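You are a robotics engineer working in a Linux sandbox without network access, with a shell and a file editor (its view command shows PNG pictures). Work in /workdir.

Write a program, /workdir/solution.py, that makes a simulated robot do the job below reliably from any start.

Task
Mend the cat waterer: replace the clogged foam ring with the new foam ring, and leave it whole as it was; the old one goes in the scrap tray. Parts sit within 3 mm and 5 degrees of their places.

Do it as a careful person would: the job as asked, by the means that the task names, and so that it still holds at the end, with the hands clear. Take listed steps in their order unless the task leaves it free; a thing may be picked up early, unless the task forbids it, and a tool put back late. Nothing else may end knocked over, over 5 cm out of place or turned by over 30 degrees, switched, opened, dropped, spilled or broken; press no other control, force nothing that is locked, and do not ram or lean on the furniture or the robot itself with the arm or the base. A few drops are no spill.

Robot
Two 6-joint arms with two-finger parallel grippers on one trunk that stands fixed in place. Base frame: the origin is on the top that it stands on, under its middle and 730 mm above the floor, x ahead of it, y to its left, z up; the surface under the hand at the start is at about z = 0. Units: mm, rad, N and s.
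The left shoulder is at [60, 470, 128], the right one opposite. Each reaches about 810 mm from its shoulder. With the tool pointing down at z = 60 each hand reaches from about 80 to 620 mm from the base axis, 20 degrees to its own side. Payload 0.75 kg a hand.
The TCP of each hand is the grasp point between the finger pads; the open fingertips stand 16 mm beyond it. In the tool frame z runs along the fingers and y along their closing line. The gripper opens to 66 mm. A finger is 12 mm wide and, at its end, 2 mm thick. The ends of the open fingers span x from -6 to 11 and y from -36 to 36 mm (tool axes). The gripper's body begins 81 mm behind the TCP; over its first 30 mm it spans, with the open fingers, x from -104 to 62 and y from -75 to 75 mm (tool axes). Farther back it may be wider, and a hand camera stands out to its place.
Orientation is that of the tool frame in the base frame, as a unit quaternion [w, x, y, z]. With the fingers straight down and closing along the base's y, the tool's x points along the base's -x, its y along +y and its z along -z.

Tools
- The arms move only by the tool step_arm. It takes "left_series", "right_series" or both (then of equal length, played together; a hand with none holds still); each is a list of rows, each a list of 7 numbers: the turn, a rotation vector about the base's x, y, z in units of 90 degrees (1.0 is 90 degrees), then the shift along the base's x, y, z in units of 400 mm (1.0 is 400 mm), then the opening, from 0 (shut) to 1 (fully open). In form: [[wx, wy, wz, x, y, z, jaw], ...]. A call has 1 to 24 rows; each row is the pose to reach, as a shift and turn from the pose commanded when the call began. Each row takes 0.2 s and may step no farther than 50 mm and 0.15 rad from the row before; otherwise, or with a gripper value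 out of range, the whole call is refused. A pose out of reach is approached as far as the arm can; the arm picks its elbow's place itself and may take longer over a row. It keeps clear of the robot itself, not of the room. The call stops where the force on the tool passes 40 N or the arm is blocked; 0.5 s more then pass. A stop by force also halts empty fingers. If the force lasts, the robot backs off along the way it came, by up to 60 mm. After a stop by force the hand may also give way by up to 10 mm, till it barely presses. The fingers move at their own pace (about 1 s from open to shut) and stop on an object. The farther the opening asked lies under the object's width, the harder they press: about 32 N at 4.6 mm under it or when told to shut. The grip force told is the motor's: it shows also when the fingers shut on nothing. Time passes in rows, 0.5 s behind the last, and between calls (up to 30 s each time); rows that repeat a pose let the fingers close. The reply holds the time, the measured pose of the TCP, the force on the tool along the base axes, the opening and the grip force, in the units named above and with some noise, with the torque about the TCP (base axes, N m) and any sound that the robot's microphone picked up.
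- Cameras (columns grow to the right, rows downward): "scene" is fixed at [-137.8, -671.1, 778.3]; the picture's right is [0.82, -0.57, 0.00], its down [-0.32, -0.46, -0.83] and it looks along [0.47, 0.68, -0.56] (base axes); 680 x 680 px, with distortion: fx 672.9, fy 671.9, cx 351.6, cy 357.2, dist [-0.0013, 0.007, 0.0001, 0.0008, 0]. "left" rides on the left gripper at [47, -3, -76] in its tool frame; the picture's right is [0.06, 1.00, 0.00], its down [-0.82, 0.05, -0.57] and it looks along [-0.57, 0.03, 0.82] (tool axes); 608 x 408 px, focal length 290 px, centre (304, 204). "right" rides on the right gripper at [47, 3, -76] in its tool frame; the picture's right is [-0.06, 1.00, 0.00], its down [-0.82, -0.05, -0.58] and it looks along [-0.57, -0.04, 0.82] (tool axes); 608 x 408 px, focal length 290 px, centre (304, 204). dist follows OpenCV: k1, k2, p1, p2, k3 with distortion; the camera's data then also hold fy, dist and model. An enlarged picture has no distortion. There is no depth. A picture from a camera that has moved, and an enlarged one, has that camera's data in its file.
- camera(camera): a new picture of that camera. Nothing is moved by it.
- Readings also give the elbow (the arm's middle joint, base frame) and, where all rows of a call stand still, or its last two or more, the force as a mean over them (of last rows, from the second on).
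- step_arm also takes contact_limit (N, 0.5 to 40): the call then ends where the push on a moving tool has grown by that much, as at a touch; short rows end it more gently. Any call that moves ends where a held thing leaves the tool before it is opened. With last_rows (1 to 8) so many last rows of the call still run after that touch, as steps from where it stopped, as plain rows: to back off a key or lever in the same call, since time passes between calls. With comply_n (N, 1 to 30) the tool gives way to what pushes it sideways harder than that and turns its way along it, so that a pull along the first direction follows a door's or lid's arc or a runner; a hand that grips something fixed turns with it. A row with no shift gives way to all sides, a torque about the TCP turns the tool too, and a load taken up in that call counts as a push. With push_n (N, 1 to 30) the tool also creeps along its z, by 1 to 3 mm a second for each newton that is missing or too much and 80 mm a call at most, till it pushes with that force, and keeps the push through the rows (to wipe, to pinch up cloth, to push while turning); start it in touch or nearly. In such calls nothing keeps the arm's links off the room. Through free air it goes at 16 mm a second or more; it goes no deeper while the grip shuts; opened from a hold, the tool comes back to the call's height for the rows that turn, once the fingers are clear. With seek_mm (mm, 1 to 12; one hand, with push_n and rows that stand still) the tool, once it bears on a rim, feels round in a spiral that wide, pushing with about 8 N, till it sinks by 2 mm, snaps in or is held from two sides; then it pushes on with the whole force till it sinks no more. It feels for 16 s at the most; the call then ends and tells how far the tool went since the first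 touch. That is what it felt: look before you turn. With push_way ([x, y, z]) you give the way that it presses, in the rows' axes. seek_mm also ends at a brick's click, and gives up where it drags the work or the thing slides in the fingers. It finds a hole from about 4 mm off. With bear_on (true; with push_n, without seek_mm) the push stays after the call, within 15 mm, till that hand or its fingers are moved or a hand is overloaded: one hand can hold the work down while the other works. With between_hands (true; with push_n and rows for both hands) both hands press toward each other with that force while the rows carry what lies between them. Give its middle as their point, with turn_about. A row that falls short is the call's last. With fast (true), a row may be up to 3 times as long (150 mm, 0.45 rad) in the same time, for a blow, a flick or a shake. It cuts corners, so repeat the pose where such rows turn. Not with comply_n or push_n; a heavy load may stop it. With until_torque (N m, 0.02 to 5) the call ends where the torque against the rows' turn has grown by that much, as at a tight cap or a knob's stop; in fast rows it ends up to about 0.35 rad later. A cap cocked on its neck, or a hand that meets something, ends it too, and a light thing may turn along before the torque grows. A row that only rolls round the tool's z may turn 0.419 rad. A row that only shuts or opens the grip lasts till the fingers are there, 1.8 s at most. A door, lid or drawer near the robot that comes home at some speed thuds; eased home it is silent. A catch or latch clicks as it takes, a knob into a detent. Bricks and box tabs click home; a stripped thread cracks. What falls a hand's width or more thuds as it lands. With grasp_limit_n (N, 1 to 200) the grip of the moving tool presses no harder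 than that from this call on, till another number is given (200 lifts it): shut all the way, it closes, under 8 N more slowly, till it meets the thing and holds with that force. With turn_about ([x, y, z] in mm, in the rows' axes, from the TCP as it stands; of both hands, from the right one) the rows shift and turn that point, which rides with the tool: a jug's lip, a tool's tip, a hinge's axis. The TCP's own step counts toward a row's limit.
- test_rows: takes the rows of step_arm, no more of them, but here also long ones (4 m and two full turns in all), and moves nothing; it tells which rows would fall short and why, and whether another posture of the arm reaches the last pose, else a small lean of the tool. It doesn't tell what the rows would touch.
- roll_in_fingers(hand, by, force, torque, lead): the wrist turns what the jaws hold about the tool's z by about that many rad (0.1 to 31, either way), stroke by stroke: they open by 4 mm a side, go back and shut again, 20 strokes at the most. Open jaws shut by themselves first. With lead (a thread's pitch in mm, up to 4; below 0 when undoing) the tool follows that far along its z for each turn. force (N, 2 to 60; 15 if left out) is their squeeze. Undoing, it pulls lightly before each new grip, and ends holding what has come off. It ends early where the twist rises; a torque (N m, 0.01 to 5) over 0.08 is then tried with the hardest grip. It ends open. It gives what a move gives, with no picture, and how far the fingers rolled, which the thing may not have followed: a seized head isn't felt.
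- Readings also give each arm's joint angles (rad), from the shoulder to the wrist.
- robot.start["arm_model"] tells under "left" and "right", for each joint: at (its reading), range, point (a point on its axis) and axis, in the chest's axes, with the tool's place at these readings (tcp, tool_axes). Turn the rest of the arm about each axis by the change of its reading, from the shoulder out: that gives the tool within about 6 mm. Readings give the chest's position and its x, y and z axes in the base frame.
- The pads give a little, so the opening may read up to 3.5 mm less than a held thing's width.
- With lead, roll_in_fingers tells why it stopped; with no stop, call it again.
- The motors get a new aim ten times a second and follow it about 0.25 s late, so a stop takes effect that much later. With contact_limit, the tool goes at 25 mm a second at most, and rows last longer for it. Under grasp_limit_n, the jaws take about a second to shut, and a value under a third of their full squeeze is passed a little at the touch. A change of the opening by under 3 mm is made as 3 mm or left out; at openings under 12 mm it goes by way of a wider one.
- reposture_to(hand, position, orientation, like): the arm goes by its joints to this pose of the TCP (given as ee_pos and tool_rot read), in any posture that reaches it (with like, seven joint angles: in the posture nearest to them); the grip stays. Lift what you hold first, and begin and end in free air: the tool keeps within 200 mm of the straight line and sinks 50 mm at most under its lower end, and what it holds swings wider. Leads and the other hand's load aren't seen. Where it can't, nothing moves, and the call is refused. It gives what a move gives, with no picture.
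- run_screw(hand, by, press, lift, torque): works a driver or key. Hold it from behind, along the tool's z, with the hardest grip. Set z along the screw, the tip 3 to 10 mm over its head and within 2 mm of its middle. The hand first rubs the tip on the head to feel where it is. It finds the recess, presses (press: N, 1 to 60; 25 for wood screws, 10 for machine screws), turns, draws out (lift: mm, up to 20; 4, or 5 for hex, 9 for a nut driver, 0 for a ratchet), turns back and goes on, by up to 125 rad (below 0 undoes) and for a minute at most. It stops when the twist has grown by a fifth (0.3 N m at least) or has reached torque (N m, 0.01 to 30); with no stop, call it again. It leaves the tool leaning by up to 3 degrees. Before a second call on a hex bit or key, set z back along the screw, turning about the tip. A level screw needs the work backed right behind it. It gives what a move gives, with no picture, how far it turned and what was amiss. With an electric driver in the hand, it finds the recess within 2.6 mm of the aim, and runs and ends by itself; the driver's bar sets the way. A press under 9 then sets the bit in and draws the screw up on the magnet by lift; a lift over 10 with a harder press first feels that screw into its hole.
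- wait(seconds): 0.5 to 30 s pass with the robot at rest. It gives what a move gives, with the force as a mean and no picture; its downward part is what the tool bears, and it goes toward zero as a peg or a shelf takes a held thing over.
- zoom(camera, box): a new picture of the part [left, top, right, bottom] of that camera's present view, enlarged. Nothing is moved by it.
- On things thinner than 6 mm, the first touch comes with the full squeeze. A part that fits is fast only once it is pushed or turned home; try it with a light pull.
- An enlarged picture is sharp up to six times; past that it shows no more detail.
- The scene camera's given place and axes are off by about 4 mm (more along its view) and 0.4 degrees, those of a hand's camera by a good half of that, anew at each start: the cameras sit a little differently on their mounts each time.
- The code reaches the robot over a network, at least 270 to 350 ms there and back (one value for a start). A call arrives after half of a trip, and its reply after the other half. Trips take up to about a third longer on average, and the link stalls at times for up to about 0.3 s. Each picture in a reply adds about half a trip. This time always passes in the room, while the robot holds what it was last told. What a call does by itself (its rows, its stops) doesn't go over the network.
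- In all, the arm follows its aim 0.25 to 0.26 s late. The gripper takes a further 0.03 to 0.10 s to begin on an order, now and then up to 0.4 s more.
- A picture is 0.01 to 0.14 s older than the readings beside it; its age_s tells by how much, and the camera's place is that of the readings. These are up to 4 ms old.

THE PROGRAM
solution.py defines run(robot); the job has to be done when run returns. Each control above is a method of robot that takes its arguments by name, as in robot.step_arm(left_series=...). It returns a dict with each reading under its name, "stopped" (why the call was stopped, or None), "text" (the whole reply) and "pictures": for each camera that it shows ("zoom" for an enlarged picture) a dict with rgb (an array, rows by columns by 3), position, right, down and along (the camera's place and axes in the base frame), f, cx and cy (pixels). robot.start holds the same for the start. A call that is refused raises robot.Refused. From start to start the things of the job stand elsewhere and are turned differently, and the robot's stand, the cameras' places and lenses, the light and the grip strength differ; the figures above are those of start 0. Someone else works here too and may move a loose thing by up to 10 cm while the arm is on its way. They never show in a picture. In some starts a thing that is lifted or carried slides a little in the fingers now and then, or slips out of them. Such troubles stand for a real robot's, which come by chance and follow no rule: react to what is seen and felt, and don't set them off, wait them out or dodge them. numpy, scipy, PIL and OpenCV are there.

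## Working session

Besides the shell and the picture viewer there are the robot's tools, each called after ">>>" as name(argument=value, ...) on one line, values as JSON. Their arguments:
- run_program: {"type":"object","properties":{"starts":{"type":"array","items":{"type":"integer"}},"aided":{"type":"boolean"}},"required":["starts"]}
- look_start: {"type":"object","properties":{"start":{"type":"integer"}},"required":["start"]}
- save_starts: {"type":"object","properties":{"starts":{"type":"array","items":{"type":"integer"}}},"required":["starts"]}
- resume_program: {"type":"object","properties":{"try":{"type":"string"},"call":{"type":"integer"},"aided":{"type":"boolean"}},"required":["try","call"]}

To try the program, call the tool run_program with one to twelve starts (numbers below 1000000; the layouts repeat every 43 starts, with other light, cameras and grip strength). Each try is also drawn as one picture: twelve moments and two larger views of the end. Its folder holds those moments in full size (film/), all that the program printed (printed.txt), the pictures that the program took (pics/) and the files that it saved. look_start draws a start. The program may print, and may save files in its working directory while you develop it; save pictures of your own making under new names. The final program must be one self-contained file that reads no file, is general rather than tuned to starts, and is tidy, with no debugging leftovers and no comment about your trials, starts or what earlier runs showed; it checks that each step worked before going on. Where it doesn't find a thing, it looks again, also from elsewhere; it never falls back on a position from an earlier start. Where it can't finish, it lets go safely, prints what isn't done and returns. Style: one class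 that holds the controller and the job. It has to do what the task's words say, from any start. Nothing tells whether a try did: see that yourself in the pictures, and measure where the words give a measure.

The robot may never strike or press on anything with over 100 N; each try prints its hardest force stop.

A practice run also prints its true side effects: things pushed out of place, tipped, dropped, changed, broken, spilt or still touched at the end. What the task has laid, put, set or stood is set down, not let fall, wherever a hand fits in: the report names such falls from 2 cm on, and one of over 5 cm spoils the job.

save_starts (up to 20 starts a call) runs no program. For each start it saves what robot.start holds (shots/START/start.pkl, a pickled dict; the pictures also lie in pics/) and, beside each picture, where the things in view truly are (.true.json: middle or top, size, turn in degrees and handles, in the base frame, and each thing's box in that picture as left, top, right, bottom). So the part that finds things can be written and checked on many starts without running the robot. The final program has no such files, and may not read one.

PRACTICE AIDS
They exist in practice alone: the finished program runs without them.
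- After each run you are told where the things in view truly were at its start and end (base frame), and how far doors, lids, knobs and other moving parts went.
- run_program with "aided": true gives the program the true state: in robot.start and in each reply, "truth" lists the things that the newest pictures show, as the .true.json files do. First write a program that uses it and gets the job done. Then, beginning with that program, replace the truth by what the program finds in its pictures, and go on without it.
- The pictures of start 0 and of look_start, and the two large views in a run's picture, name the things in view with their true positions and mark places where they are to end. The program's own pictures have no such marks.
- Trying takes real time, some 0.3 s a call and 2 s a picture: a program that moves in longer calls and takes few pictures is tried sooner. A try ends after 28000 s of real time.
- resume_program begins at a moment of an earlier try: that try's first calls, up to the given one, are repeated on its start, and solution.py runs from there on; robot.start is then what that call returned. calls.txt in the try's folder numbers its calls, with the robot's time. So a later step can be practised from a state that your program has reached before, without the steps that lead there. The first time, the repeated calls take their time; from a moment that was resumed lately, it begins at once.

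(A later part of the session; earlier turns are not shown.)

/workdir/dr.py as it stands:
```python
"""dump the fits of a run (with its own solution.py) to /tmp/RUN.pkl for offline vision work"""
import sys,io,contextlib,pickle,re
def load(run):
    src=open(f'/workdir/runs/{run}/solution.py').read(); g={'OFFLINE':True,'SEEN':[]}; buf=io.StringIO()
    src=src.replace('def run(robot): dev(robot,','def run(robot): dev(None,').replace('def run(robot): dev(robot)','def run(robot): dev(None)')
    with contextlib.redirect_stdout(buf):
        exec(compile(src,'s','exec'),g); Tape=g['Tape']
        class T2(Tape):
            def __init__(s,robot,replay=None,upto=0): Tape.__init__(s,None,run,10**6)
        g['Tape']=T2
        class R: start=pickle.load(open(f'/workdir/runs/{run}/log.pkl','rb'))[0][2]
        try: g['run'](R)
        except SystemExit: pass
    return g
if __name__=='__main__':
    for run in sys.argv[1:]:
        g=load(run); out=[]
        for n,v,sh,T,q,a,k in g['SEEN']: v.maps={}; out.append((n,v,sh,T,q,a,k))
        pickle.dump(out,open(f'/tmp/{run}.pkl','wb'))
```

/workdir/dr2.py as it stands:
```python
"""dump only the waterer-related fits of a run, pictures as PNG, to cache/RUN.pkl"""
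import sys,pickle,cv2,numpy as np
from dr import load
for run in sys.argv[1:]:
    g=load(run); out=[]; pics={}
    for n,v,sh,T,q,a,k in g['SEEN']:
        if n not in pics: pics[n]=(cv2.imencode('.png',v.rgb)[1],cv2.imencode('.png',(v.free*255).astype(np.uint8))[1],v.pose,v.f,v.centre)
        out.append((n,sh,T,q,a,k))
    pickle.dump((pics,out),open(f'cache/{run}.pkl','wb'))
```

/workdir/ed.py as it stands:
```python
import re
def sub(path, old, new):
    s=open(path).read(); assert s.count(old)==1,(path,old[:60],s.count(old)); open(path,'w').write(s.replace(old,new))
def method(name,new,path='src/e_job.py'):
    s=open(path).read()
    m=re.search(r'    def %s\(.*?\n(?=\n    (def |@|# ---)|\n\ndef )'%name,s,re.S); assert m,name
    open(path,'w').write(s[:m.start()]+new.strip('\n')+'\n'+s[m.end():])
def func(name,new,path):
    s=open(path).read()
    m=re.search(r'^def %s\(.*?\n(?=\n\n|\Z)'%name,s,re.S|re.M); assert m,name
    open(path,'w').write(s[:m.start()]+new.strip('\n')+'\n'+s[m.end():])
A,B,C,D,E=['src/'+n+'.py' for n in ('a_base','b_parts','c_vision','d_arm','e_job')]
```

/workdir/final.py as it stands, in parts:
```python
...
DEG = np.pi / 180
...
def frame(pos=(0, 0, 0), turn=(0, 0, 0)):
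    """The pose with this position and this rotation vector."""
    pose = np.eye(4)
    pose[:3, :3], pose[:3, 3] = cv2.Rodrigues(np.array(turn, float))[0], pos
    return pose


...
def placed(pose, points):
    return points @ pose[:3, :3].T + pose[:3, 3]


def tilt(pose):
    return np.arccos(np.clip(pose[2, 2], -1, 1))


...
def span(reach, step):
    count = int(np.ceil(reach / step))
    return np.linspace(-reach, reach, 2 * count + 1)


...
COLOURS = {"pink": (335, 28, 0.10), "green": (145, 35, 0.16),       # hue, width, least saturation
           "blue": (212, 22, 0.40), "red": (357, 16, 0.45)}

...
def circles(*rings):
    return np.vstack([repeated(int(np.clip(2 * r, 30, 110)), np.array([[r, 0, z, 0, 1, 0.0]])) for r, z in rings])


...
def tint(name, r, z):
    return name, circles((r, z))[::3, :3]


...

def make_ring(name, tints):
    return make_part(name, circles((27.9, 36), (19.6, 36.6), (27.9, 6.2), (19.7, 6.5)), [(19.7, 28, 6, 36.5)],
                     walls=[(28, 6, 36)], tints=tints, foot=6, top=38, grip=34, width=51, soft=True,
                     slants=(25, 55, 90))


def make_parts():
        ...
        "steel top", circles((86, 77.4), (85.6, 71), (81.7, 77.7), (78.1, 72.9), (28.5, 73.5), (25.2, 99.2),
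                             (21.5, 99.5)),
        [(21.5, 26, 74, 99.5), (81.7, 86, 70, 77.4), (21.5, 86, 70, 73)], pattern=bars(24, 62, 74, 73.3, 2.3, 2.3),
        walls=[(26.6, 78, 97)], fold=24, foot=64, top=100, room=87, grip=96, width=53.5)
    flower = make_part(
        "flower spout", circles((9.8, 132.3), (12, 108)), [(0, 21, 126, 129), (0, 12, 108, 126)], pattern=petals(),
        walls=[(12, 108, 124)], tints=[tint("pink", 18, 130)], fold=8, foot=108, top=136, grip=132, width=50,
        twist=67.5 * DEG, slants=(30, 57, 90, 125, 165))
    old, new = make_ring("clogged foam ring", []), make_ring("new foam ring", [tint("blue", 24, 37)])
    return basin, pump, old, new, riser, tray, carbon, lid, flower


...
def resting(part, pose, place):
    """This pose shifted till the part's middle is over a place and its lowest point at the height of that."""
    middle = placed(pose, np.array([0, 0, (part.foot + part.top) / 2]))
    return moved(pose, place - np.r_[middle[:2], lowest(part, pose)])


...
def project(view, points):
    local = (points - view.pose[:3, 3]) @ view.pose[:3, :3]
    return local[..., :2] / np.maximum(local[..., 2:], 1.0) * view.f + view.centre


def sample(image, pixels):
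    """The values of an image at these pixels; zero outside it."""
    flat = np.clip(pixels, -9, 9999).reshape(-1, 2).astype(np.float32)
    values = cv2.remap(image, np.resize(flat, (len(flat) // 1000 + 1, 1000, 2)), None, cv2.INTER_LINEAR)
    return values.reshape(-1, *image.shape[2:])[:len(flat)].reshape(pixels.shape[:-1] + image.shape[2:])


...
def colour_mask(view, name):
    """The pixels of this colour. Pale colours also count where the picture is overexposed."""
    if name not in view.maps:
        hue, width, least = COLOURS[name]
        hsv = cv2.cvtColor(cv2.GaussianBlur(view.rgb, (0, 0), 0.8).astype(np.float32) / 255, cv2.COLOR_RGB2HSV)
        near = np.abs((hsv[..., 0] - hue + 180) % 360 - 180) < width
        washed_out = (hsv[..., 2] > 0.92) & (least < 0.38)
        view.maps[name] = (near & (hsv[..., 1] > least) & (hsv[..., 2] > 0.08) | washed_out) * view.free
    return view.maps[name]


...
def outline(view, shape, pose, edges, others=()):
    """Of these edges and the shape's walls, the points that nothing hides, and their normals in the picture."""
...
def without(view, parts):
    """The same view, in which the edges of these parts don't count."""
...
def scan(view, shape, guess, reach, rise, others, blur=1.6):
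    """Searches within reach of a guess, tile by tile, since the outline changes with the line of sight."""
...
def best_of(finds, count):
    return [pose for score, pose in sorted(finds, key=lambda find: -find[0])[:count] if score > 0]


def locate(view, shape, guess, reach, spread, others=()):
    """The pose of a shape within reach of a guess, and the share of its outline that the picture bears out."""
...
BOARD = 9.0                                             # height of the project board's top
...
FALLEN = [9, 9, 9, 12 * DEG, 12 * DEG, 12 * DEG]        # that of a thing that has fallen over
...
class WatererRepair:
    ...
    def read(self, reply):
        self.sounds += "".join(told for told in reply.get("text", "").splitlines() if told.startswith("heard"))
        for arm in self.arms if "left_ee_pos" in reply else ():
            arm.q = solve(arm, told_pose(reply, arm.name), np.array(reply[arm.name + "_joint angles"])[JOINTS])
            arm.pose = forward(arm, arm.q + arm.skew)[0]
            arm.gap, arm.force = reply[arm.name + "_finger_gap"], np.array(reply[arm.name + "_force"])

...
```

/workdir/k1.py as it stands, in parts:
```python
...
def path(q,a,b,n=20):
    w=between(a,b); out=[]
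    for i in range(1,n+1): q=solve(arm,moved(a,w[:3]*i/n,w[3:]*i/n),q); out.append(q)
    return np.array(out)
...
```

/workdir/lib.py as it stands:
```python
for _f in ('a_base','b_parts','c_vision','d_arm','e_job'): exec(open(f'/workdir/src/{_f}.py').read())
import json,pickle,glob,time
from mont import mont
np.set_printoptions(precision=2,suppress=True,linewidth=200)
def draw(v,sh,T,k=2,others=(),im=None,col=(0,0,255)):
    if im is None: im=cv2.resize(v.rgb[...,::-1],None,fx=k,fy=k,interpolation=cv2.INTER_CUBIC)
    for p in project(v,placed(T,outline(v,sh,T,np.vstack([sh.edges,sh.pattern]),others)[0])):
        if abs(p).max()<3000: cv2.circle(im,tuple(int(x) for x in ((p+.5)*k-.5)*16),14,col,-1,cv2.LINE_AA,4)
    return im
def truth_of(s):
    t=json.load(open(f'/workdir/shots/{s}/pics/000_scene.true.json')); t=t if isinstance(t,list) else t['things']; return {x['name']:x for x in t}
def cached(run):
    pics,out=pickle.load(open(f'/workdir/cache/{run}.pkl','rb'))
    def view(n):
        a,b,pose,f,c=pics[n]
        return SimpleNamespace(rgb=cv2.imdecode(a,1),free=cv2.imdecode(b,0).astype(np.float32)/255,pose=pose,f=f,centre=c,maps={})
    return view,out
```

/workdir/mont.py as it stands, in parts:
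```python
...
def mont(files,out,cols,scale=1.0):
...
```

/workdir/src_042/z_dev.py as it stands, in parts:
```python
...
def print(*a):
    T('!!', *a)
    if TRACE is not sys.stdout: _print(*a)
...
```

```bash
cd /workdir && grep -l "locate_fallen" runs/*/trace.txt | while read f; do echo "== $f"; grep -E "locate_fallen|^!!" $f | cut -c1-170 | head -14; done | head -150; cat plans.txt; ls cache | head -40
```

```text
== runs/027_start0/trace.txt
!! DROP flower spout (-130, -60, 40, 60, 25)
!! The flower spout slipped from the fingers.
!! The flower spout has fallen over.
!! The flower spout is no longer where it was.
!! The flower spout has fallen over.
!! The flower spout is no longer where it was.
!! The flower spout has fallen over.
!! The flower spout is no longer where it was.
!! DROP riser tube (-130, -90, 50, 60, 25)
!! The riser tube slipped from the fingers.
179   see locate_fallen riser tube [209.1 255.2  12.2] [25.5 44.5  3.3] q 0.79 err [ 43.7 154.4  22.9] true yaw -133.0 tilt 102
!! The riser tube has fallen over.
!! The grip on the riser tube failed.
!! The riser tube has fallen over.
== runs/027_start7/trace.txt
!! DROP flower spout (3, 3, 150, 0, 0)
!! The flower spout slipped from the fingers.
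52   see locate_fallen flower spout [403.5 147.  106.3] [ -9.3 -56.4  11.4] q 0.46 err [-273.6   -0.1   70.2] true yaw -117.0 tilt 122
54   see locate_fallen flower spout [374.4 110.4  55. ] [-51.2 -21.8  -0.7] q 0.55 err [-229.    52.5   -1.8] true yaw -117.0 tilt 122
!! The flower spout has fallen over.
!! The flower spout is no longer where it was.
!! The flower spout has fallen over.
!! The flower spout is no longer where it was.
!! The flower spout has fallen over.
!! The flower spout is no longer where it was.
!! The flower spout has fallen over.
!! The flower spout is no longer where it was.
!! The flower spout has fallen over.
!! The flower spout is no longer where it was.
== runs/028_start11/trace.txt
!! DROP flower spout (3, 3, 145, 0, 0)
!! The flower spout slipped from the fingers.
!! DROP filter tray (3, 3, 0, 0, 0)
!! The filter tray slipped from the fingers.
!! DROP riser tube (4, 2, 85, 0, 0)
!! The riser tube slipped from the fingers.
166   see locate_fallen riser tube [367.5 348.   38.5] [52.2 22.6  7.1] q 0.40 err [-18.8  45.5 -24.3] true yaw -87.0 tilt 38
168   see locate_fallen riser tube [340.6 144.2 100.9] [-56.6   1.6 -30.9] q 0.51 err [-75.1  -5.3  16.3] true yaw -87.0 tilt 38
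!! The riser tube has fallen over.
!! The riser tube is no longer where it was.
!! The riser tube has fallen over.
!! The riser tube is no longer where it was.
!! The riser tube has fallen over.
!! The riser tube is no longer where it was.
== runs/028_start12/trace.txt
!! DROP flower spout (3, 3, 145, 0, 0)
!! The flower spout slipped from the fingers.
49   see locate_fallen flower spout [264.4 164.4 172.7] [ 8.9 46.4 21.1] q 0.02 err [-169.9  -40.5   80.5] true yaw -102.0 tilt 0
51   see locate_fallen flower spout [322.7 175.3  28.4] [ -3.4  47.5 -14.2] q 0.30 err [-109.2   -3.5   73.4] true yaw -102.0 tilt 0
53   see locate_fallen flower spout [335.3  80.3 210.2] [-15.9   2.   -2.8] q 0.22 err [-193.4  -71.9   70.1] true yaw -102.0 tilt 0
55   see locate_fallen flower spout [338.  110.7  15.6] [-18.4  38.1  -7.7] q 0.29 err [-114.   -36.    74.9] true yaw -102.0 tilt 0
68   see locate_fallen flower spout [359.  129.7 213. ] [ 5.8 -9.7 -4.3] q 0.14 err [-194.6  -68.7   70.4] true yaw -102.0 tilt 0
70   see locate_fallen flower spout [320.8 164.9  33.8] [ -6.6  47.9 -24. ] q 0.27 err [-110.2   -7.1   76.2] true yaw -102.0 tilt 0
72   see locate_fallen flower spout [250.2 103.9 174.2] [-2.9 47.   6.9] q 0.12 err [-182.7  -76.    81.8] true yaw -102.0 tilt 0
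74   see locate_fallen flower spout [351.1  94.5  18.2] [-23.5  36.6 -28.7] q 0.37 err [-103.9  -41.4   74.5] true yaw -102.0 tilt 0
!! Stopped, since the flower spout was not found. Not done: take off the flower spout; take off the steel top; take off the carbon filter; take off the filter tray; take 
!! calls 84 time 194.3
== runs/028_start13/trace.txt
!! DROP new foam ring (0, 0, 40, 65, 25)
!! The new foam ring slipped from the fingers.
170   see locate_fallen new foam ring [ 294.  -162.9   47.2] [-56.9   6.    5.9] q 0.59 err [-1.6 -1.  11. ] true yaw 172.0 tilt 90
!! The new foam ring has fallen over.
!! The new foam ring slipped from the fingers.
!! The new foam ring slipped from the fingers.
!! The new foam ring slipped from the fingers.
!! The new foam ring slipped from the fingers.
!! The new foam ring is no longer where it was.
!! Stopped, since a step failed again and again. Not done: put on the new foam ring; put on the riser tube; put on the filter tray; put on the carbon filter; put on the s
!! calls 317 time 580.1
== runs/028_start14/trace.txt
!! DROP new foam ring (0, 0, 40, 65, 25)
!! The new foam ring slipped from the fingers.
168   see locate_fallen new foam ring [239.3 -27.4  35.8] [-43.2 -37.6 -13.1] q 0.58 err [-6.1  2.1 -0.6] true yaw 40.0 tilt 90
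!! The new foam ring has fallen over.
!! DROP riser tube (0, 0, 35, 62, 25)
!! The riser tube slipped from the fingers.
231   see locate_fallen riser tube [408.4 691.6  30.8] [ 41.3 -37.4   8.4] q 0.67 err [-3.2 -2.4 -6.1] true yaw -75.0 tilt 102
!! The riser tube has fallen over.
!! The left hand met something on its way.
!! The riser tube has fallen over.
!! The riser tube is no longer where it was.
!! The riser tube has fallen over.
!! The fingers met something on their way round the riser tube.
278   see locate_fallen riser tube [222.9 562.2  26.7] [ 1.5 57.   2. ] q 0.52 err [-56. -77.   1.] true yaw -75.0 tilt 102
== runs/029_start27/trace.txt
!! Something lies under the riser tube.
137   see locate_fallen clogged foam ring [364.8 139.6   5.5] [ 1.3 -0.1 -2.3] q 0.57 
!! The clogged foam ring slipped from the fingers.
156   see locate_fallen clogged foam ring [480.8 119.3  25.2] [ 1.3 39.2  2.7] q 0.56 
!! The clogged foam ring has fallen over.
!! The clogged foam ring is no longer where it was.
!! The left hand fell short of its aim.
!! The left hand fell short of its aim.
!! The left hand fell short of its aim.
!! The left hand fell short of its aim.
!! Stopped, since a step failed again and again. Not done: put the clogged foam ring in the scrap tray; put on the new foam ring; put on the riser tube; put on the filter
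!! The left hand fell short of its aim.
!! The left hand fell short of its aim.
!! The left hand fell short of its aim.
== runs/031_start28/trace.txt
!! The fingers met something on their way round the new foam ring.
!! The new foam ring slipped from the fingers.
193   see locate_fallen new foam ring [227.8 -67.9  33.3] [-57.    6.   22.3] q 0.64 
!! The new foam ring has fallen over.
!! The waterer is mended.
!! calls 363 time 690.1
== runs/031_start35/trace.txt
54   see locate_fallen steel top [354.9 156.3  20.8] [ 6.8 -1.  -1.8] q 0.49 
56   see locate_fallen steel top [353.8 158.3  20.7] [ 6.7 -1.8 -1.7] q 0.27 
58   see locate_fallen steel top [357.6 135.6  19.2] [-11.8  -8.7   5.2] q 0.16 
60   see locate_fallen steel top [344.1 157.8  31.1] [  8.7 -10.2  -5.3] q 0.24 
67   see locate_fallen steel top [355.1 156.2  21.1] [ 6.8 -1.1 -1.8] q 0.47 
69   see locate_fallen steel top [355.4 157.   19.4] [ 6.  -2.4 -2.9] q 0.27 
71   see locate_fallen steel top [336.6 151.7  27.5] [12.8  6.6  9.7] q 0.20 
73   see locate_fallen steel top [352.  156.   22.6] [ 6.6 -0.4 -2.1] q 0.34 
!! Stopped, since the steel top was not found. Not done: take off the steel top; take off the carbon filter; take off the filter tray; take off the riser tube; put the cl
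!! calls 83 time 205.4
== runs/035_start44/trace.txt
!! The filter tray slipped from the fingers.
93   see locate_fallen filter tray [315.9 238.8  28.4] [-30.  -29.1   6.1] q 0.72 
!! The filter tray has fallen over.
!! The waterer is mended.
!! calls 310 time 732.8
== runs/041_start54/trace.txt
!! The clogged foam ring slipped from the fingers.
141   see locate_fallen clogged foam ring [357.2 198.7  32. ] [-30.5  26.5  -0.4] q 0.59 
143   see locate_fallen clogged foam ring [334.5 219.1  45.3] [-56.5   4.3  24.6] q 0.45 
145   see locate_fallen clogged foam ring [470.  235.4  23.5] [ 0.1 36.  -3.2] q 0.59 
147   see locate_fallen clogged foam ring [390.6 206.8  80.8] [ 0.5 34.4  5. ] q 0.63 
!! The clogged foam ring has fallen over.
!! The clogged foam ring is no longer where it was.
!! The clogged foam ring has fallen over.
!! The clogged foam ring is no longer where it was.
!! The clogged foam ring has fallen over.
!! The clogged foam ring is no longer where it was.
!! The clogged foam ring has fallen over.
!! The clogged foam ring is no longer where it was.
!! The clogged foam ring has fallen over.
PLANS=[
 {('flower spout',2):(0,0,35,62,20), ('riser tube',2):(0,0,35,62,25), ('new foam ring',1):(0,0,40,65,25)},
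 {('flower spout',1):(3,3,145,0,0), ('riser tube',1):(4,2,85,0,0), ('clogged foam ring',1):(8,5,70,0,0), ('filter tray',1):(3,3,0,0,0)}]
def run(robot): dev(robot, body=mishaps(PLANS[int(round(robot.start['left_ee_pos'][0]*10))%2]))
031_start28.pkl
031_start29.pkl
031_start30.pkl
031_start31.pkl
031_start32.pkl
031_start33.pkl
031_start34.pkl
031_start36.pkl
031_start37.pkl
031_start38.pkl
031_start40.pkl
J_031_start28.pkl
J_031_start29.pkl
J_031_start30.pkl
J_031_start31.pkl
J_031_start32.pkl
J_031_start33.pkl
J_031_start34.pkl
J_031_start40.pkl
rows.pkl
```

```bash
cd /workdir && export OMP_NUM_THREADS=1 && (timeout 560 python3 dr2.py 041_start54 028_start11 027_start7 2>&1 | tail -2 &  timeout 560 python3 dr2.py 035_start44 029_start27 028_start13  2>&1 | tail -2; wait); ls -la cache | grep -v 031
```

```text
total 422680
drwxr-xr-x  2 agent agent     4096 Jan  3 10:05 .
drwxr-xr-x 18 agent agent     4096 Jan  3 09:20 ..
-rw-r--r--  1 agent agent 13246256 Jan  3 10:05 027_start7.pkl
-rw-r--r--  1 agent agent 23573870 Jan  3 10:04 028_start11.pkl
-rw-r--r--  1 agent agent 27829037 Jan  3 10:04 028_start13.pkl
-rw-r--r--  1 agent agent 18044326 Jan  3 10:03 029_start27.pkl
-rw-r--r--  1 agent agent 27230774 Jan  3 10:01 035_start44.pkl
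-rw-r--r--  1 agent agent 20957549 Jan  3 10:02 041_start54.pkl
-rw-r--r--  1 agent agent   571254 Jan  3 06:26 rows.pkl
```

```bash
cd /workdir && export OMP_NUM_THREADS=1 && (timeout 560 python3 dr2.py 027_start0 2>&1 | tail -2 &  timeout 560 python3 dr2.py 028_start14 028_start12 2>&1 | tail -2; wait); ls -la cache | grep -v 031; cat mont.py
```

```text
total 489976
drwxr-xr-x  2 agent agent     4096 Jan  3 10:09 .
drwxr-xr-x 18 agent agent     4096 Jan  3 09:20 ..
-rw-r--r--  1 agent agent 24366473 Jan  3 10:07 027_start0.pkl
-rw-r--r--  1 agent agent 13246256 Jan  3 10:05 027_start7.pkl
-rw-r--r--  1 agent agent 23573870 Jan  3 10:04 028_start11.pkl
-rw-r--r--  1 agent agent 16377206 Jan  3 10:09 028_start12.pkl
-rw-r--r--  1 agent agent 27829037 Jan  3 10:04 028_start13.pkl
-rw-r--r--  1 agent agent 28163462 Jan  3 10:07 028_start14.pkl
-rw-r--r--  1 agent agent 18044326 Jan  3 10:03 029_start27.pkl
-rw-r--r--  1 agent agent 27230774 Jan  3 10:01 035_start44.pkl
-rw-r--r--  1 agent agent 20957549 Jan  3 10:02 041_start54.pkl
-rw-r--r--  1 agent agent   571254 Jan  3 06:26 rows.pkl
import sys,cv2,numpy as np
def mont(files,out,cols,scale=1.0):
    ims=[cv2.imread(f) if isinstance(f,str) else f for f in files]
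    ims=[cv2.resize(i,None,fx=scale,fy=scale,interpolation=cv2.INTER_AREA if scale<1 else cv2.INTER_CUBIC) for i in ims]
    h=max(i.shape[0] for i in ims); w=max(i.shape[1] for i in ims)
    rows=(len(ims)+cols-1)//cols
    M=np.zeros((rows*h,cols*w,3),np.uint8)
    for k,i in enumerate(ims):
        M[k//cols*h:k//cols*h+i.shape[0],k%cols*w:k%cols*w+i.shape[1]]=i
        if isinstance(files[k],str): cv2.putText(M,files[k][-22:],(k%cols*w+3,k//cols*h+12),0,0.4,(0,255,255),1)
    cv2.imwrite(out,M)
if __name__=='__main__':
    mont(sys.argv[4:],sys.argv[1],int(sys.argv[2]),float(sys.argv[3]))
```

```bash
cd /workdir && cat > fa1.py <<'EOF'
exec(open('lib.py').read())
for run,a,b in (('041_start54',136,160),('028_start11',160,182),('027_start7',46,66),('035_start44',88,100),('029_start27',132,162),('028_start13',164,178),('027_start0',44,70),('027_start0',172,200),('028_start14',162,176),('028_start14',226,240),('031_start28',188,200)):
    view,out=cached(run); print('==',run)
    ns=sorted({e[0] for e in out if a<=e[0]<=b})
    for n in ns:
        E=[e for e in out if e[0]==n]
        print(n,view(n).pose[:3,3].round(0),' '.join(f"{e[1].name[:4]}{'F' if isinstance(e[4][0],list) else ''}:{e[3]:.2f}" for e in E))
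EOF
python3 fa1.py
```

```text
== 041_start54
139 [265. 192. 205.] wate:0.49 wate:0.59 clog:0.17 clog:0.19 wate:0.49 wate:0.59 clog:0.17 clog:0.19
141 [240. 193. 289.] wate:0.51 wate:0.63 clog:0.20 clog:0.26 wate:0.51 wate:0.63 clog:0.20 clog:0.27 clogF:0.59
143 [196. 303. 294.] wate:0.50 wate:0.54 clog:0.18 clog:0.18 wate:0.50 wate:0.54 clog:0.18 clog:0.18 clogF:0.45
145 [196.  82. 283.] wate:0.46 wate:0.53 clog:0.23 clog:0.27 wate:0.46 wate:0.54 clog:0.23 clog:0.28 clogF:0.59
147 [139. 190. 315.] wate:0.50 wate:0.62 clog:0.22 clog:0.27 wate:0.50 wate:0.62 clog:0.22 clog:0.27 clogF:0.63
149 [361. 207. 226.] clog:0.12 clog:0.16
157 [321. 200. 267.] clog:0.28 clog:0.27 clog:0.54 clog:0.34
159 [412. 156. 232.] clog:0.44 clog:0.19
== 028_start11
164 [276. 202. 281.] wate:0.53 wate:0.50 rise:0.24 rise:0.23 wate:0.52 wate:0.50 rise:0.24 rise:0.24
166 [246. 202. 356.] wate:0.49 wate:0.47 rise:0.25 rise:0.28 wate:0.49 wate:0.47 rise:0.26 rise:0.28 riseF:0.40
168 [206. 313. 364.] wate:0.52 wate:0.49 rise:0.30 rise:0.36 wate:0.52 wate:0.49 rise:0.30 rise:0.36 riseF:0.51
171 [343. 244. 203.] rise:0.36 rise:0.22
177 [257. 249. 241.] rise:0.35 rise:0.30 rise:0.37 rise:0.49
180 [385. 217. 205.] rise:0.15 rise:0.16
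== 027_start7
50 [271. 151. 311.] wate:0.16 wate:0.14
52 [243. 150. 387.] wate:0.13 wate:0.12 flowF:0.46
54 [199. 262. 397.] wate:0.00 wate:0.14 flowF:0.55
57 [346. 193. 177.] flow:0.00 flow:0.00
64 [234. 225. 191.] flow:0.66
== 035_start44
91 [172. 292. 208.] filt:0.09 filt:0.11 filt:0.18 filt:0.18
93 [140. 292. 289.] filt:0.10 filt:0.13 filt:0.21 filt:0.23 filtF:0.72
96 [298. 241. 205.] filt:0.83
== 029_start27
135 [248. 143. 191.] wate:0.31 wate:0.31
137 [248. 131. 291.] wate:0.32 wate:0.32 clogF:0.57
139 [330. 179. 156.] clog:0.78
146 [335. 165. 216.] clog:0.16 clog:0.16
154 [254. 143. 190.] wate:0.32 wate:0.32
156 [247. 134. 289.] wate:0.33 wate:0.33 clogF:0.56
158 [451. 123. 177.] clog:0.15 clog:0.15
== 028_start13
168 [ 174. -115.  208.] new :0.06 new :0.12 new :0.13 new :0.17
170 [ 150. -116.  283.] new :0.08 new :0.13 new :0.18 new :0.23 new F:0.59
172 [ 294. -123.  190.] new :0.54 new :0.54
174 [ 299. -127.  177.] new :0.48 new :0.49
== 027_start0
49 [140.  99. 190.] flow:0.29 flow:0.29 flow:0.28 flow:0.25
51 [108. 101. 281.] flow:0.26 flow:0.20 flow:0.40 flow:0.29
54 [301.  71. 151.] flow:0.24 flow:0.26
61 [158.  79. 200.] flow:0.36 flow:0.32 flow:0.36 flow:0.32
63 [136.  78. 287.] flow:0.44 flow:0.37
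66 [299.  81. 154.] flow:0.25 flow:0.27
== 027_start0
177 [111.  80. 236.] rise:0.14 rise:0.15 rise:0.28 rise:0.27
179 [ 94.  79. 316.] rise:0.19 rise:0.18 rise:0.31 rise:0.29 riseF:0.79
181 [234. 238. 184.] rise:0.46 rise:0.41
183 [221. 238. 187.] rise:0.43 rise:0.43
185 [222. 230. 190.] rise:0.49 rise:0.44
195 [169. 210. 234.] rise:0.41 rise:0.31
197 [207. 230. 192.] rise:0.53 rise:0.54
199 [214. 231. 190.] rise:0.49 rise:0.50
== 028_start14
164 [270. 150. 179.] wate:0.50 wate:0.50
166 [140. -26. 195.] new :0.14 new :0.22 new :0.15 new :0.22
168 [114. -26. 276.] new :0.19 new :0.25 new :0.19 new :0.25 new F:0.58
172 [224.   2. 171.] new :0.54 new :0.60
== 028_start14
227 [288. 152. 196.] wate:0.56 wate:0.57 new :0.80
229 [320. 637. 239.] rise:0.14 rise:0.19 rise:0.20 rise:0.25
231 [294. 643. 320.] rise:0.12 rise:0.14 rise:0.39 rise:0.41 riseF:0.67
234 [366. 644. 152.] rise:0.74
== 031_start28
189 [264. 144. 159.] wate:0.46 wate:0.46
191 [124. -42. 197.] new :0.10 new :0.17 new :0.12 new :0.17
193 [101. -45. 266.] new :0.15 new :0.18 new :0.15 new :0.23 new F:0.64
196 [145. -25. 192.] new :0.53 new :0.63
198 [229. -84. 165.] new :0.52 new :0.52
200 [229. -84. 159.] new :0.53 new :0.53
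```

```bash
cd /workdir && cat > fa2.py <<'EOF'
exec(open('lib.py').read())
import sys
# run, views, part, stack, truth centre
CASES=[('041_start54',[139,141,143,145,147],'clog',2,[371,211,51]),
 ('028_start11',[164,166,168],'rise',3,[416,230,71]),
 ('027_start7',[50,52,54],'flow',7,None),
 ('035_start44',[91,93],'filt',4,None),
 ('029_start27',[154,156],'clog',1,None),
 ('028_start13',[168,170],'new',2,None),
 ('027_start0',[49,51],'flow',7,None),
 ('027_start0',[177,179],'rise',3,None),
 ('028_start14',[166,168],'new',2,None),
 ('028_start14',[229,231],'rise',2,None),
 ('031_start28',[191,193],'new',2,None),
 ('028_start12',[47,49,51,53,55],'flow',7,None)]
def case(i):
    run,ns,name,k,truth=CASES[i]; view,out=cached(run)
    parts=make_parts(); part=next(p for p in parts if p.name.startswith(name))
    stack=[p for p in parts if not p.name.startswith('new')][:k]
    W=[e for e in out if e[1].name=='waterer' and e[0]<=ns[-1] and e[3]>.4][-1][2]
    for p in stack: p.pose=W
    F=[e for e in out if e[0] in ns and isinstance(e[4][0],list)]
    G=[e for e in out if e[0] in ns and e[1].name==part.name and not isinstance(e[4][0],list)]
    part.pose=G[0][4][0] if G else W
    place, centre = placed(part.pose, np.array([0, 0, part.grip])), W[:3, 3]
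    places = [(np.r_[place[:2], BOARD - 3], 135)]
    if norm((place - centre)[:2]) < 160:
        floors = (70,) if k>=5 else (6, 35, 65)
        places += [(centre + [0, 0, floor], 80) for floor in floors]
    return run,[view(n) for n in ns],ns,part,[p for p in stack if p is not part],places
def mid(part,p): return placed(p,np.array([0,0,(part.foot+part.top)/2]))
def fit(view,part,guess,others,reach=4):
    edges=np.vstack([part.edges, part.pattern])
    pose, quality = locate(view, part, guess, reach, FALLEN, others)
    shown = sample(view.free, project(view, placed(pose, outline(view, part, pose, edges, others)[0]))).sum()
    return pose, quality * np.sqrt(shown / len(outline(view, part, pose, edges)[0]))
if __name__=='__main__':
  for i in map(int,sys.argv[1:]):
    run,views,ns,part,known,places=case(i); print('==',i,run,part.name,CASES[i][4])
    V=[without(v,known) for v in views]; others=[(o.solids,o.pose) for o in known]
    turns = [np.zeros(3)] + [slant * DEG * np.array([np.cos(a), np.sin(a), 0]) for slant in part.slants for a in span(np.pi, 0.3 / np.sin(slant * DEG))[1:]]
    for j,view in enumerate(V):
        if not j: continue
        t=time.time(); fits=[]
        for place, reach in places:
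            guesses = [resting(part, frame(turn=turn), place) for turn in turns]
            finds = [find for guess in guesses for find in scan(view, part, guess, reach, 0, others, 2.2)]
            fits+=[fit(view,part,g,others) for g in best_of(finds, 6)]
        fits.sort(key=lambda f:-f[1]); shown=[]
        print(' view',ns[j],'%.0fs'%(time.time()-t))
        for p,q in fits:
            if any(norm(mid(part,p)-m)<5 for m in shown) or q<.25 or len(shown)>2: continue
            shown.append(mid(part,p))
            R=[fit(v,part,p,others,6) for v in V]
            print('   ',mid(part,p).round(0),'tilt %.0f q %.2f |'%(tilt(p)/DEG,q),' '.join('%.2f(%.0f)'%(r[1],norm(mid(part,r[0])-mid(part,p))) for r in R),flush=True)
EOF
export OMP_NUM_THREADS=1; (timeout 570 python3 fa2.py 0 2 4 6 8 10 > /tmp/a.txt 2>&1 & timeout 570 python3 fa2.py 1 3 5 7 9 11 > /tmp/b.txt 2>&1; wait); cat /tmp/a.txt /tmp/b.txt
```

```text
== 0 041_start54 clogged foam ring [371, 211, 51]
 view 141 24s
    [490. 207.  42.] tilt 43 q 0.58 | 0.54(14) 0.61(9) 0.61(21) 0.65(6) 0.61(8)
    [417. 233. 103.] tilt 49 q 0.51 | 0.22(6) 0.52(0) 0.45(13) 0.39(19) 0.51(17)
    [324. 250.  72.] tilt 87 q 0.40 | 0.30(10) 0.40(1) 0.11(4) 0.00(11) 0.29(8)
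 view 143 13s
    [442. 215.  76.] tilt 40 q 0.60 | 0.54(11) 0.59(15) 0.60(6) 0.58(8) 0.57(16)
    [338. 239.  39.] tilt 82 q 0.44 | 0.18(8) 0.20(12) 0.45(0) 0.00(12) 0.29(12)
    [330. 244.  72.] tilt 82 q 0.37 | 0.15(10) 0.20(5) 0.36(12) 0.00(12) 0.24(14)
 view 145 13s
    [481. 219.  35.] tilt 39 q 0.65 | 0.34(10) 0.62(19) 0.63(19) 0.58(10) 0.58(6)
    [485. 239.  40.] tilt 39 q 0.50 | 0.54(10) 0.60(13) 0.61(10) 0.59(6) 0.60(12)
    [366. 134.  71.] tilt 97 q 0.36 | 0.04(8) 0.11(6) 0.00(0) 0.35(0) 0.08(5)
 view 147 10s
    [404. 207.  98.] tilt 37 q 0.63 | 0.43(7) 0.57(14) 0.47(9) 0.57(10) 0.62(7)
    [371. 210.  44.] tilt 38 q 0.40 | 0.41(6) 0.61(5) 0.43(3) 0.00(12) 0.39(5)
    [328. 252.  71.] tilt 80 q 0.39 | 0.38(9) 0.28(10) 0.10(3) 0.00(11) 0.39(3)
== 2 027_start7 flower spout None
 view 52 2s
 view 54 5s
== 4 029_start27 clogged foam ring None
 view 156 14s
    [365. 137.  26.] tilt 1 q 0.67 | 0.74(4) 0.66(0)
    [496. 119.  41.] tilt 43 q 0.56 | 0.10(14) 0.57(5)
    [503. 163.  36.] tilt 43 q 0.55 | 0.56(10) 0.57(8)
== 6 027_start0 flower spout None
 view 51 10s
    [254.  81.  25.] tilt 2 q 0.73 | 0.75(1) 0.72(1)
    [259.  80.  29.] tilt 46 q 0.42 | 0.34(3) 0.43(2)
    [294.  79.  26.] tilt 124 q 0.32 | 0.26(3) 0.32(2)
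== 8 028_start14 new foam ring None
 view 168 3s
    [225. -11.  36.] tilt 88 q 0.58 | 0.55(2) 0.58(0)
    [240. -15.  15.] tilt 11 q 0.26 | 0.19(9) 0.28(3)
== 10 031_start28 new foam ring None
 view 193 3s
    [230. -46.  33.] tilt 91 q 0.64 | 0.57(13) 0.65(0)
    [224. -45.  49.] tilt 91 q 0.64 | 0.57(3) 0.68(6)
    [216. -53.  34.] tilt 67 q 0.34 | 0.31(14) 0.37(5)
== 1 028_start11 riser tube [416, 230, 71]
 view 166 23s
    [369. 278.  94.] tilt 106 q 0.41 | 0.30(5) 0.30(10) 0.11(6)
    [420. 233.  73.] tilt 83 q 0.37 | 0.51(2) 0.36(4) 0.21(15)
    [375. 158.  47.] tilt 82 q 0.37 | 0.39(3) 0.37(0) 0.00(5)
 view 168 15s
    [343. 224.  89.] tilt 99 q 0.51 | 0.15(5) 0.22(7) 0.49(5)
    [357. 219.  59.] tilt 99 q 0.50 | 0.26(6) 0.30(6) 0.49(6)
    [389. 248.  49.] tilt 80 q 0.50 | 0.26(10) 0.26(10) 0.50(0)
== 3 035_start44 filter tray None
 view 93 21s
    [391. 242. 129.] tilt 31 q 0.45 | 0.00(5) 0.42(16)
    [291. 253.  63.] tilt 36 q 0.37 | 0.24(10) 0.37(0)
    [276. 264.  91.] tilt 37 q 0.35 | 0.33(8) 0.40(7)
== 5 028_start13 new foam ring None
 view 170 2s
    [ 296. -141.   48.] tilt 88 q 0.59 | 0.56(2) 0.60(4)
    [ 302. -146.   36.] tilt 95 q 0.58 | 0.56(11) 0.65(21)
== 7 027_start0 riser tube None
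 view 179 8s
    [225.  68.  30.] tilt 98 q 0.76 | 0.71(1) 0.76(0)
    [ 76. 181.  38.] tilt 91 q 0.40 | 0.39(7) 0.42(6)
    [104. 191.  46.] tilt 23 q 0.38 | 0.21(7) 0.38(1)
== 9 028_start14 riser tube None
 view 231 10s
    [356. 634.  12.] tilt 104 q 0.67 | 0.57(6) 0.68(1)
    [454. 512.  39.] tilt 73 q 0.55 | 0.00(10) 0.55(11)
    [463. 511.  23.] tilt 107 q 0.51 | 0.41(13) 0.51(1)
== 11 028_start12 flower spout None
 view 49 4s
 view 51 8s
    [431. 177.  96.] tilt 55 q 0.30 | 0.17(10) 0.22(6) 0.40(6) 0.43(12) 0.43(15)
    [418. 179. 102.] tilt 21 q 0.27 | 0.17(6) 0.16(11) 0.28(5) 0.18(20) 0.30(10)
 view 53 6s
 view 55 5s
```

```bash
cd /workdir && cat > fa3.py <<'EOF'
__name__='x'; exec(open('fa2.py').read())
run,views,ns,part,known,places=case(0)
V=[without(v,known) for v in views]; others=[(o.solids,o.pose) for o in known]
view,out=cached(run)
F=[e for e in out if e[0] in ns and isinstance(e[4][0],list)]
ims=[]
for v,w in zip(views[:4],V):
    im=draw(v,part,F[0][2],2,others,col=(0,255,0)); draw(v,part,F[2][2],2,others,im); draw(v,part,F[3][2],2,others,im,(255,0,255))
    m=cv2.resize(w.free,None,fx=2,fy=2)<.5; im[m]=im[m]*0.7
    ims.append(im[100:700,250:1000])
mont(ims,'m.png',2)
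EOF
python3 fa3.py
```

```text
(no output)
```

View /workdir/m.png

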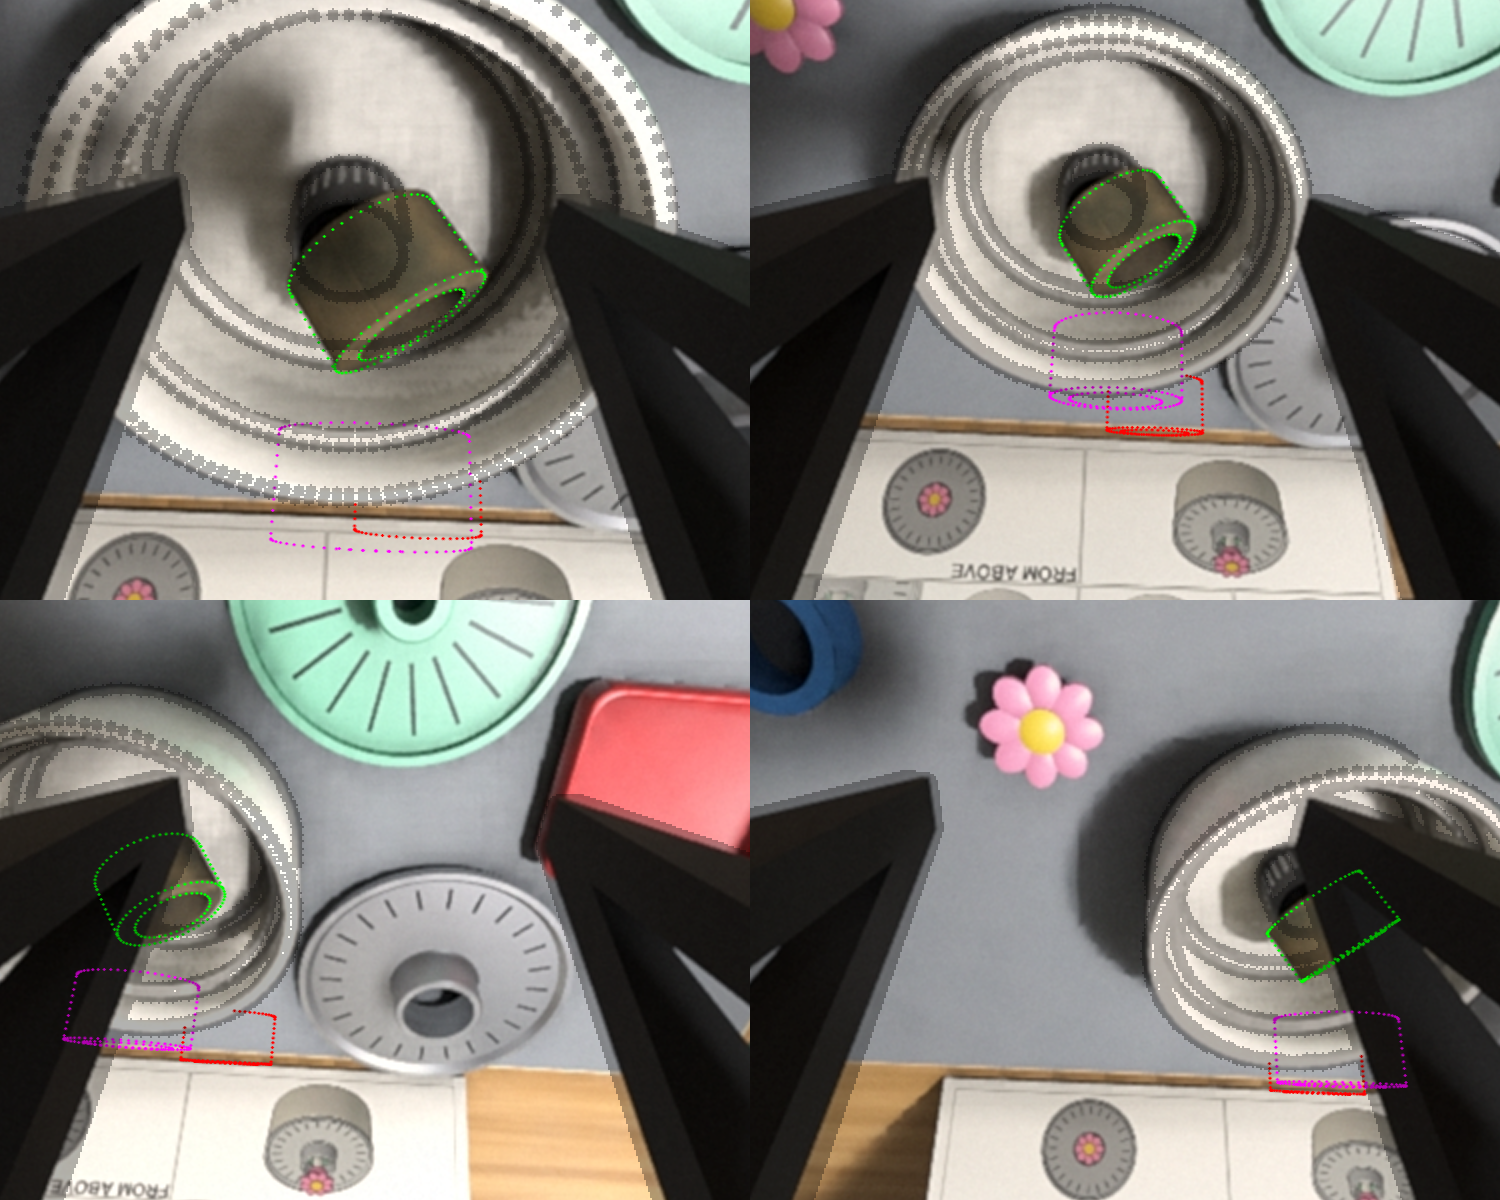

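```bash
cd /workdir && cat > fa4.py <<'EOF'
exec(open('lib.py').read())
import os
for f in sorted(glob.glob('cache/0*.pkl')):
    run=os.path.basename(f)[:-4]; view,out=cached(run); s=''
    for name,r,z in (('clogged',24,22),('riser',4,80)):
      for e in [e for e in out if e[1].name.startswith(name) and e[3]>.65][::3][:2]:
        v=view(e[0]); hsv=cv2.cvtColor(cv2.GaussianBlur(v.rgb,(0,0),.8).astype(np.float32)/255,cv2.COLOR_RGB2HSV)
        px=project(v,placed(e[2],circles((r,z))[:,:3])); ok=sample(v.free,px)>.9; c=sample(hsv,px)[ok]
        if len(c)>5: s+=' | %s h %3.0f-%3.0f s %.2f-%.2f v %.2f'%(name[:1],*np.percentile(c[:,0],[15,85]),*np.percentile(c[:,1],[15,85]),np.median(c[:,2]))
    print(run,s)
EOF
python3 fa4.py
```

```text
027_start0  | r h  30- 35 s 0.08-0.11 v 0.75
027_start7 
028_start11  | r h  30- 51 s 0.07-0.17 v 0.93 | r h  31- 32 s 0.52-0.53 v 0.85
028_start12 
028_start13  | c h  35-240 s 0.03-0.43 v 0.22 | c h  25- 41 s 0.30-0.46 v 0.31 | r h   4- 28 s 0.01-0.03 v 0.79 | r h 220-234 s 0.05-0.09 v 0.64
028_start14  | c h  34- 43 s 0.05-0.45 v 0.23 | c h  27- 42 s 0.36-0.62 v 0.29 | r h  39- 43 s 0.08-0.10 v 0.70 | r h  44- 53 s 0.06-0.08 v 0.84
029_start27  | c h  39- 42 s 0.26-0.35 v 0.52 | r h  41- 89 s 0.01-0.03 v 0.66
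031_start28  | c h  48-169 s 0.08-0.36 v 0.27 | c h  40- 58 s 0.26-0.45 v 0.27 | r h 145-154 s 0.07-0.08 v 0.79
031_start29  | c h  35-313 s 0.04-0.41 v 0.21 | c h  27- 39 s 0.32-0.57 v 0.32 | r h  29- 35 s 0.06-0.10 v 0.72 | r h  26- 35 s 0.03-0.06 v 0.90
031_start30  | c h  35- 44 s 0.08-0.42 v 0.29 | c h  30- 43 s 0.37-0.57 v 0.32 | r h  40- 45 s 0.08-0.14 v 0.76 | r h  39- 46 s 0.11-0.12 v 0.79
031_start31  | c h  38- 45 s 0.30-0.45 v 0.27 | c h  39- 41 s 0.30-0.36 v 0.56 | r h  38- 47 s 0.04-0.07 v 0.76
031_start32  | c h  38-152 s 0.02-0.41 v 0.22 | c h  24- 44 s 0.32-0.55 v 0.41 | r h  42- 50 s 0.03-0.08 v 0.84 | r h  26-106 s 0.02-0.06 v 0.63
031_start33  | c h  15- 39 s 0.06-0.48 v 0.25 | c h  22- 39 s 0.36-0.64 v 0.30 | r h  29- 35 s 0.12-0.18 v 0.66 | r h  28- 31 s 0.18-0.30 v 0.54
031_start34  | c h  25- 36 s 0.17-0.56 v 0.22 | c h  29- 37 s 0.42-0.59 v 0.27 | r h  32- 33 s 0.14-0.22 v 0.88 | r h  26- 28 s 0.20-0.22 v 0.83
031_start36  | c h  32- 41 s 0.07-0.46 v 0.23 | c h  28- 41 s 0.36-0.50 v 0.42 | r h  42- 51 s 0.05-0.08 v 0.68 | r h  33- 38 s 0.06-0.14 v 0.67
031_start37  | c h  34- 40 s 0.13-0.55 v 0.20 | c h  32- 40 s 0.37-0.50 v 0.40 | r h  36- 38 s 0.14-0.20 v 0.60 | r h  32- 35 s 0.25-0.29 v 0.64
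031_start38  | c h  25- 37 s 0.19-0.41 v 0.37 | c h  17- 36 s 0.11-0.51 v 0.21 | r h  28- 30 s 0.12-0.19 v 0.75
031_start40  | c h  32- 41 s 0.13-0.48 v 0.26 | c h  31- 40 s 0.35-0.52 v 0.49 | r h  38- 42 s 0.08-0.17 v 0.92 | r h  33- 37 s 0.15-0.17 v 0.86
035_start44  | c h  40- 69 s 0.02-0.47 v 0.20 | c h  34- 44 s 0.29-0.37 v 0.39 | r h  58- 71 s 0.04-0.06 v 0.70 | r h  64- 92 s 0.02-0.04 v 0.86
041_start54  | c h  35-281 s 0.04-0.48 v 0.20 | r h  27- 37 s 0.04-0.07 v 0.75 | r h  28- 33 s 0.14-0.16 v 0.50
```

```bash
cd /workdir && python3 - <<'EOF'
from ed import *
sub(B,'''           "blue": (212, 22, 0.40), "red": (357, 16, 0.45)}''','''           "brown": (42, 30, 0.18), "blue": (212, 22, 0.40), "red": (357, 16, 0.45)}''')
sub(C,"(least < 0.38)",'(name in ("pink", "green"))')
sub(B,'''def make_ring(name, tints):''','''def make_ring(name, colour):''')
sub(B,'''walls=[(28, 6, 36)], tints=tints, foot=6, top=38, grip=34, width=51, soft=True,
''','''walls=[(28, 6, 36)], tints=[tint(colour, 24, 37)], foot=6, top=38, grip=34, width=51, soft=True,
''')
sub(B,'''make_ring("clogged foam ring", []), make_ring("new foam ring", [tint("blue", 24, 37)])''','''make_ring("clogged foam ring", "brown"), make_ring("new foam ring", "blue")''')
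EOF
cat > fa4.py <<'EOF'
exec(open('lib.py').read())
import os
for f in sorted(glob.glob('cache/0*.pkl')):
    run=os.path.basename(f)[:-4]; view,out=cached(run); s=''
    for name,col in (('clogged','brown'),('new','blue')):
      s+=' |'
      for e in [e for e in out if e[1].name.startswith(name) and e[3]>.5][:8]:
        v=view(e[0]); s+=' '
        for z in (37,33):
          px=project(v,placed(e[2],tint(col,24,z)[1])); s+='%.1f/'%(sample(colour_mask(v,col),px).sum()/(sample(v.free,px).sum()+1))
    print(run,s.replace('0.','.'))
EOF
python3 fa4.py
```

```text
027_start0  | | .9/.9/
027_start7  | | .9/.9/
028_start11  | | .9/.9/
028_start12  | | .9/.9/
028_start13  | .9/.9/ .9/.9/ .9/.9/ .9/.9/ | .9/.9/ .9/.9/ .9/.9/ .9/.9/ .0/.9/ .3/.9/ .3/.9/ .9/.9/
028_start14  | .9/.9/ .9/.9/ .9/.9/ .9/.9/ | .9/.9/ .9/.9/ .9/.9/ .6/.9/ .0/.9/ .3/.9/ .0/.9/ .0/.9/
029_start27  | .9/.9/ .9/.9/ .0/.9/ | .9/.9/
031_start28  | .9/.9/ .9/.9/ .9/.9/ .9/.9/ | .9/.9/ .9/.9/ .9/.9/ .9/.9/ .9/.9/ .9/.9/ .9/.9/ .4/.9/
031_start29  | .9/.9/ .9/.9/ .9/.9/ .9/.9/ | .9/.9/ .9/.9/ .9/.9/ .9/.9/ .9/.9/ .9/.9/
031_start30  | .9/.9/ .9/.9/ .9/.9/ .9/.9/ | .9/.9/ .9/.9/ .9/.9/ .9/.9/ .9/.9/
031_start31  | .9/.9/ .9/.9/ .9/.9/ .9/.9/ .9/.9/ .9/.9/ .9/.9/ | .9/.9/ .9/.9/ .9/.9/ .9/.9/ .9/.9/ .9/.9/ .9/.9/ .9/.9/
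031_start32  | .9/.9/ .9/.9/ .9/.9/ .9/.9/ | .9/.9/ .9/.9/ .9/.9/ .9/.9/ .9/.9/ .9/.9/ .9/.9/ .9/.9/
031_start33  | .9/.9/ .9/.9/ .9/.9/ .9/.9/ | .9/.9/ .9/.9/ .9/.9/ .9/.9/ .9/.9/ .9/.9/ .9/.9/ .9/.9/
031_start34  | .9/.9/ .9/.9/ .9/.9/ .9/.9/ | .9/.9/ .9/.9/ .9/.9/ .9/.9/ .9/.9/ .9/.9/ .9/.9/ .9/.9/
031_start36  | .9/.9/ .9/.9/ .9/.9/ .9/.9/ | .9/.9/ .9/.9/ .9/.9/ .9/.9/ .9/.9/ .9/.9/ .9/.9/ .9/.9/
031_start37  | .9/.9/ .9/.9/ .9/.9/ .9/.9/ | .9/.9/ .9/.9/ .9/.9/ .9/.9/ .9/.9/ .9/.9/ .9/.9/ .9/.9/
031_start38  | .9/.9/ .9/.9/ .9/.9/ .9/.9/ .9/.9/ .9/.9/ | .9/.9/
031_start40  | .9/.9/ .9/.9/ .9/.9/ .9/.9/ .9/.9/ .9/.9/ | .9/.9/ .9/.9/ .9/.9/ .9/.9/ .9/.9/ .9/.9/
035_start44  | .9/.9/ .9/.9/ .9/.9/ .9/.9/ | .9/.9/ .9/.9/ .9/.9/ .9/.9/ .9/.9/
041_start54  | .9/.9/ .9/.9/ .8/.9/ .1/.9/ .0/.9/ .0/.9/ | .9/.9/
```

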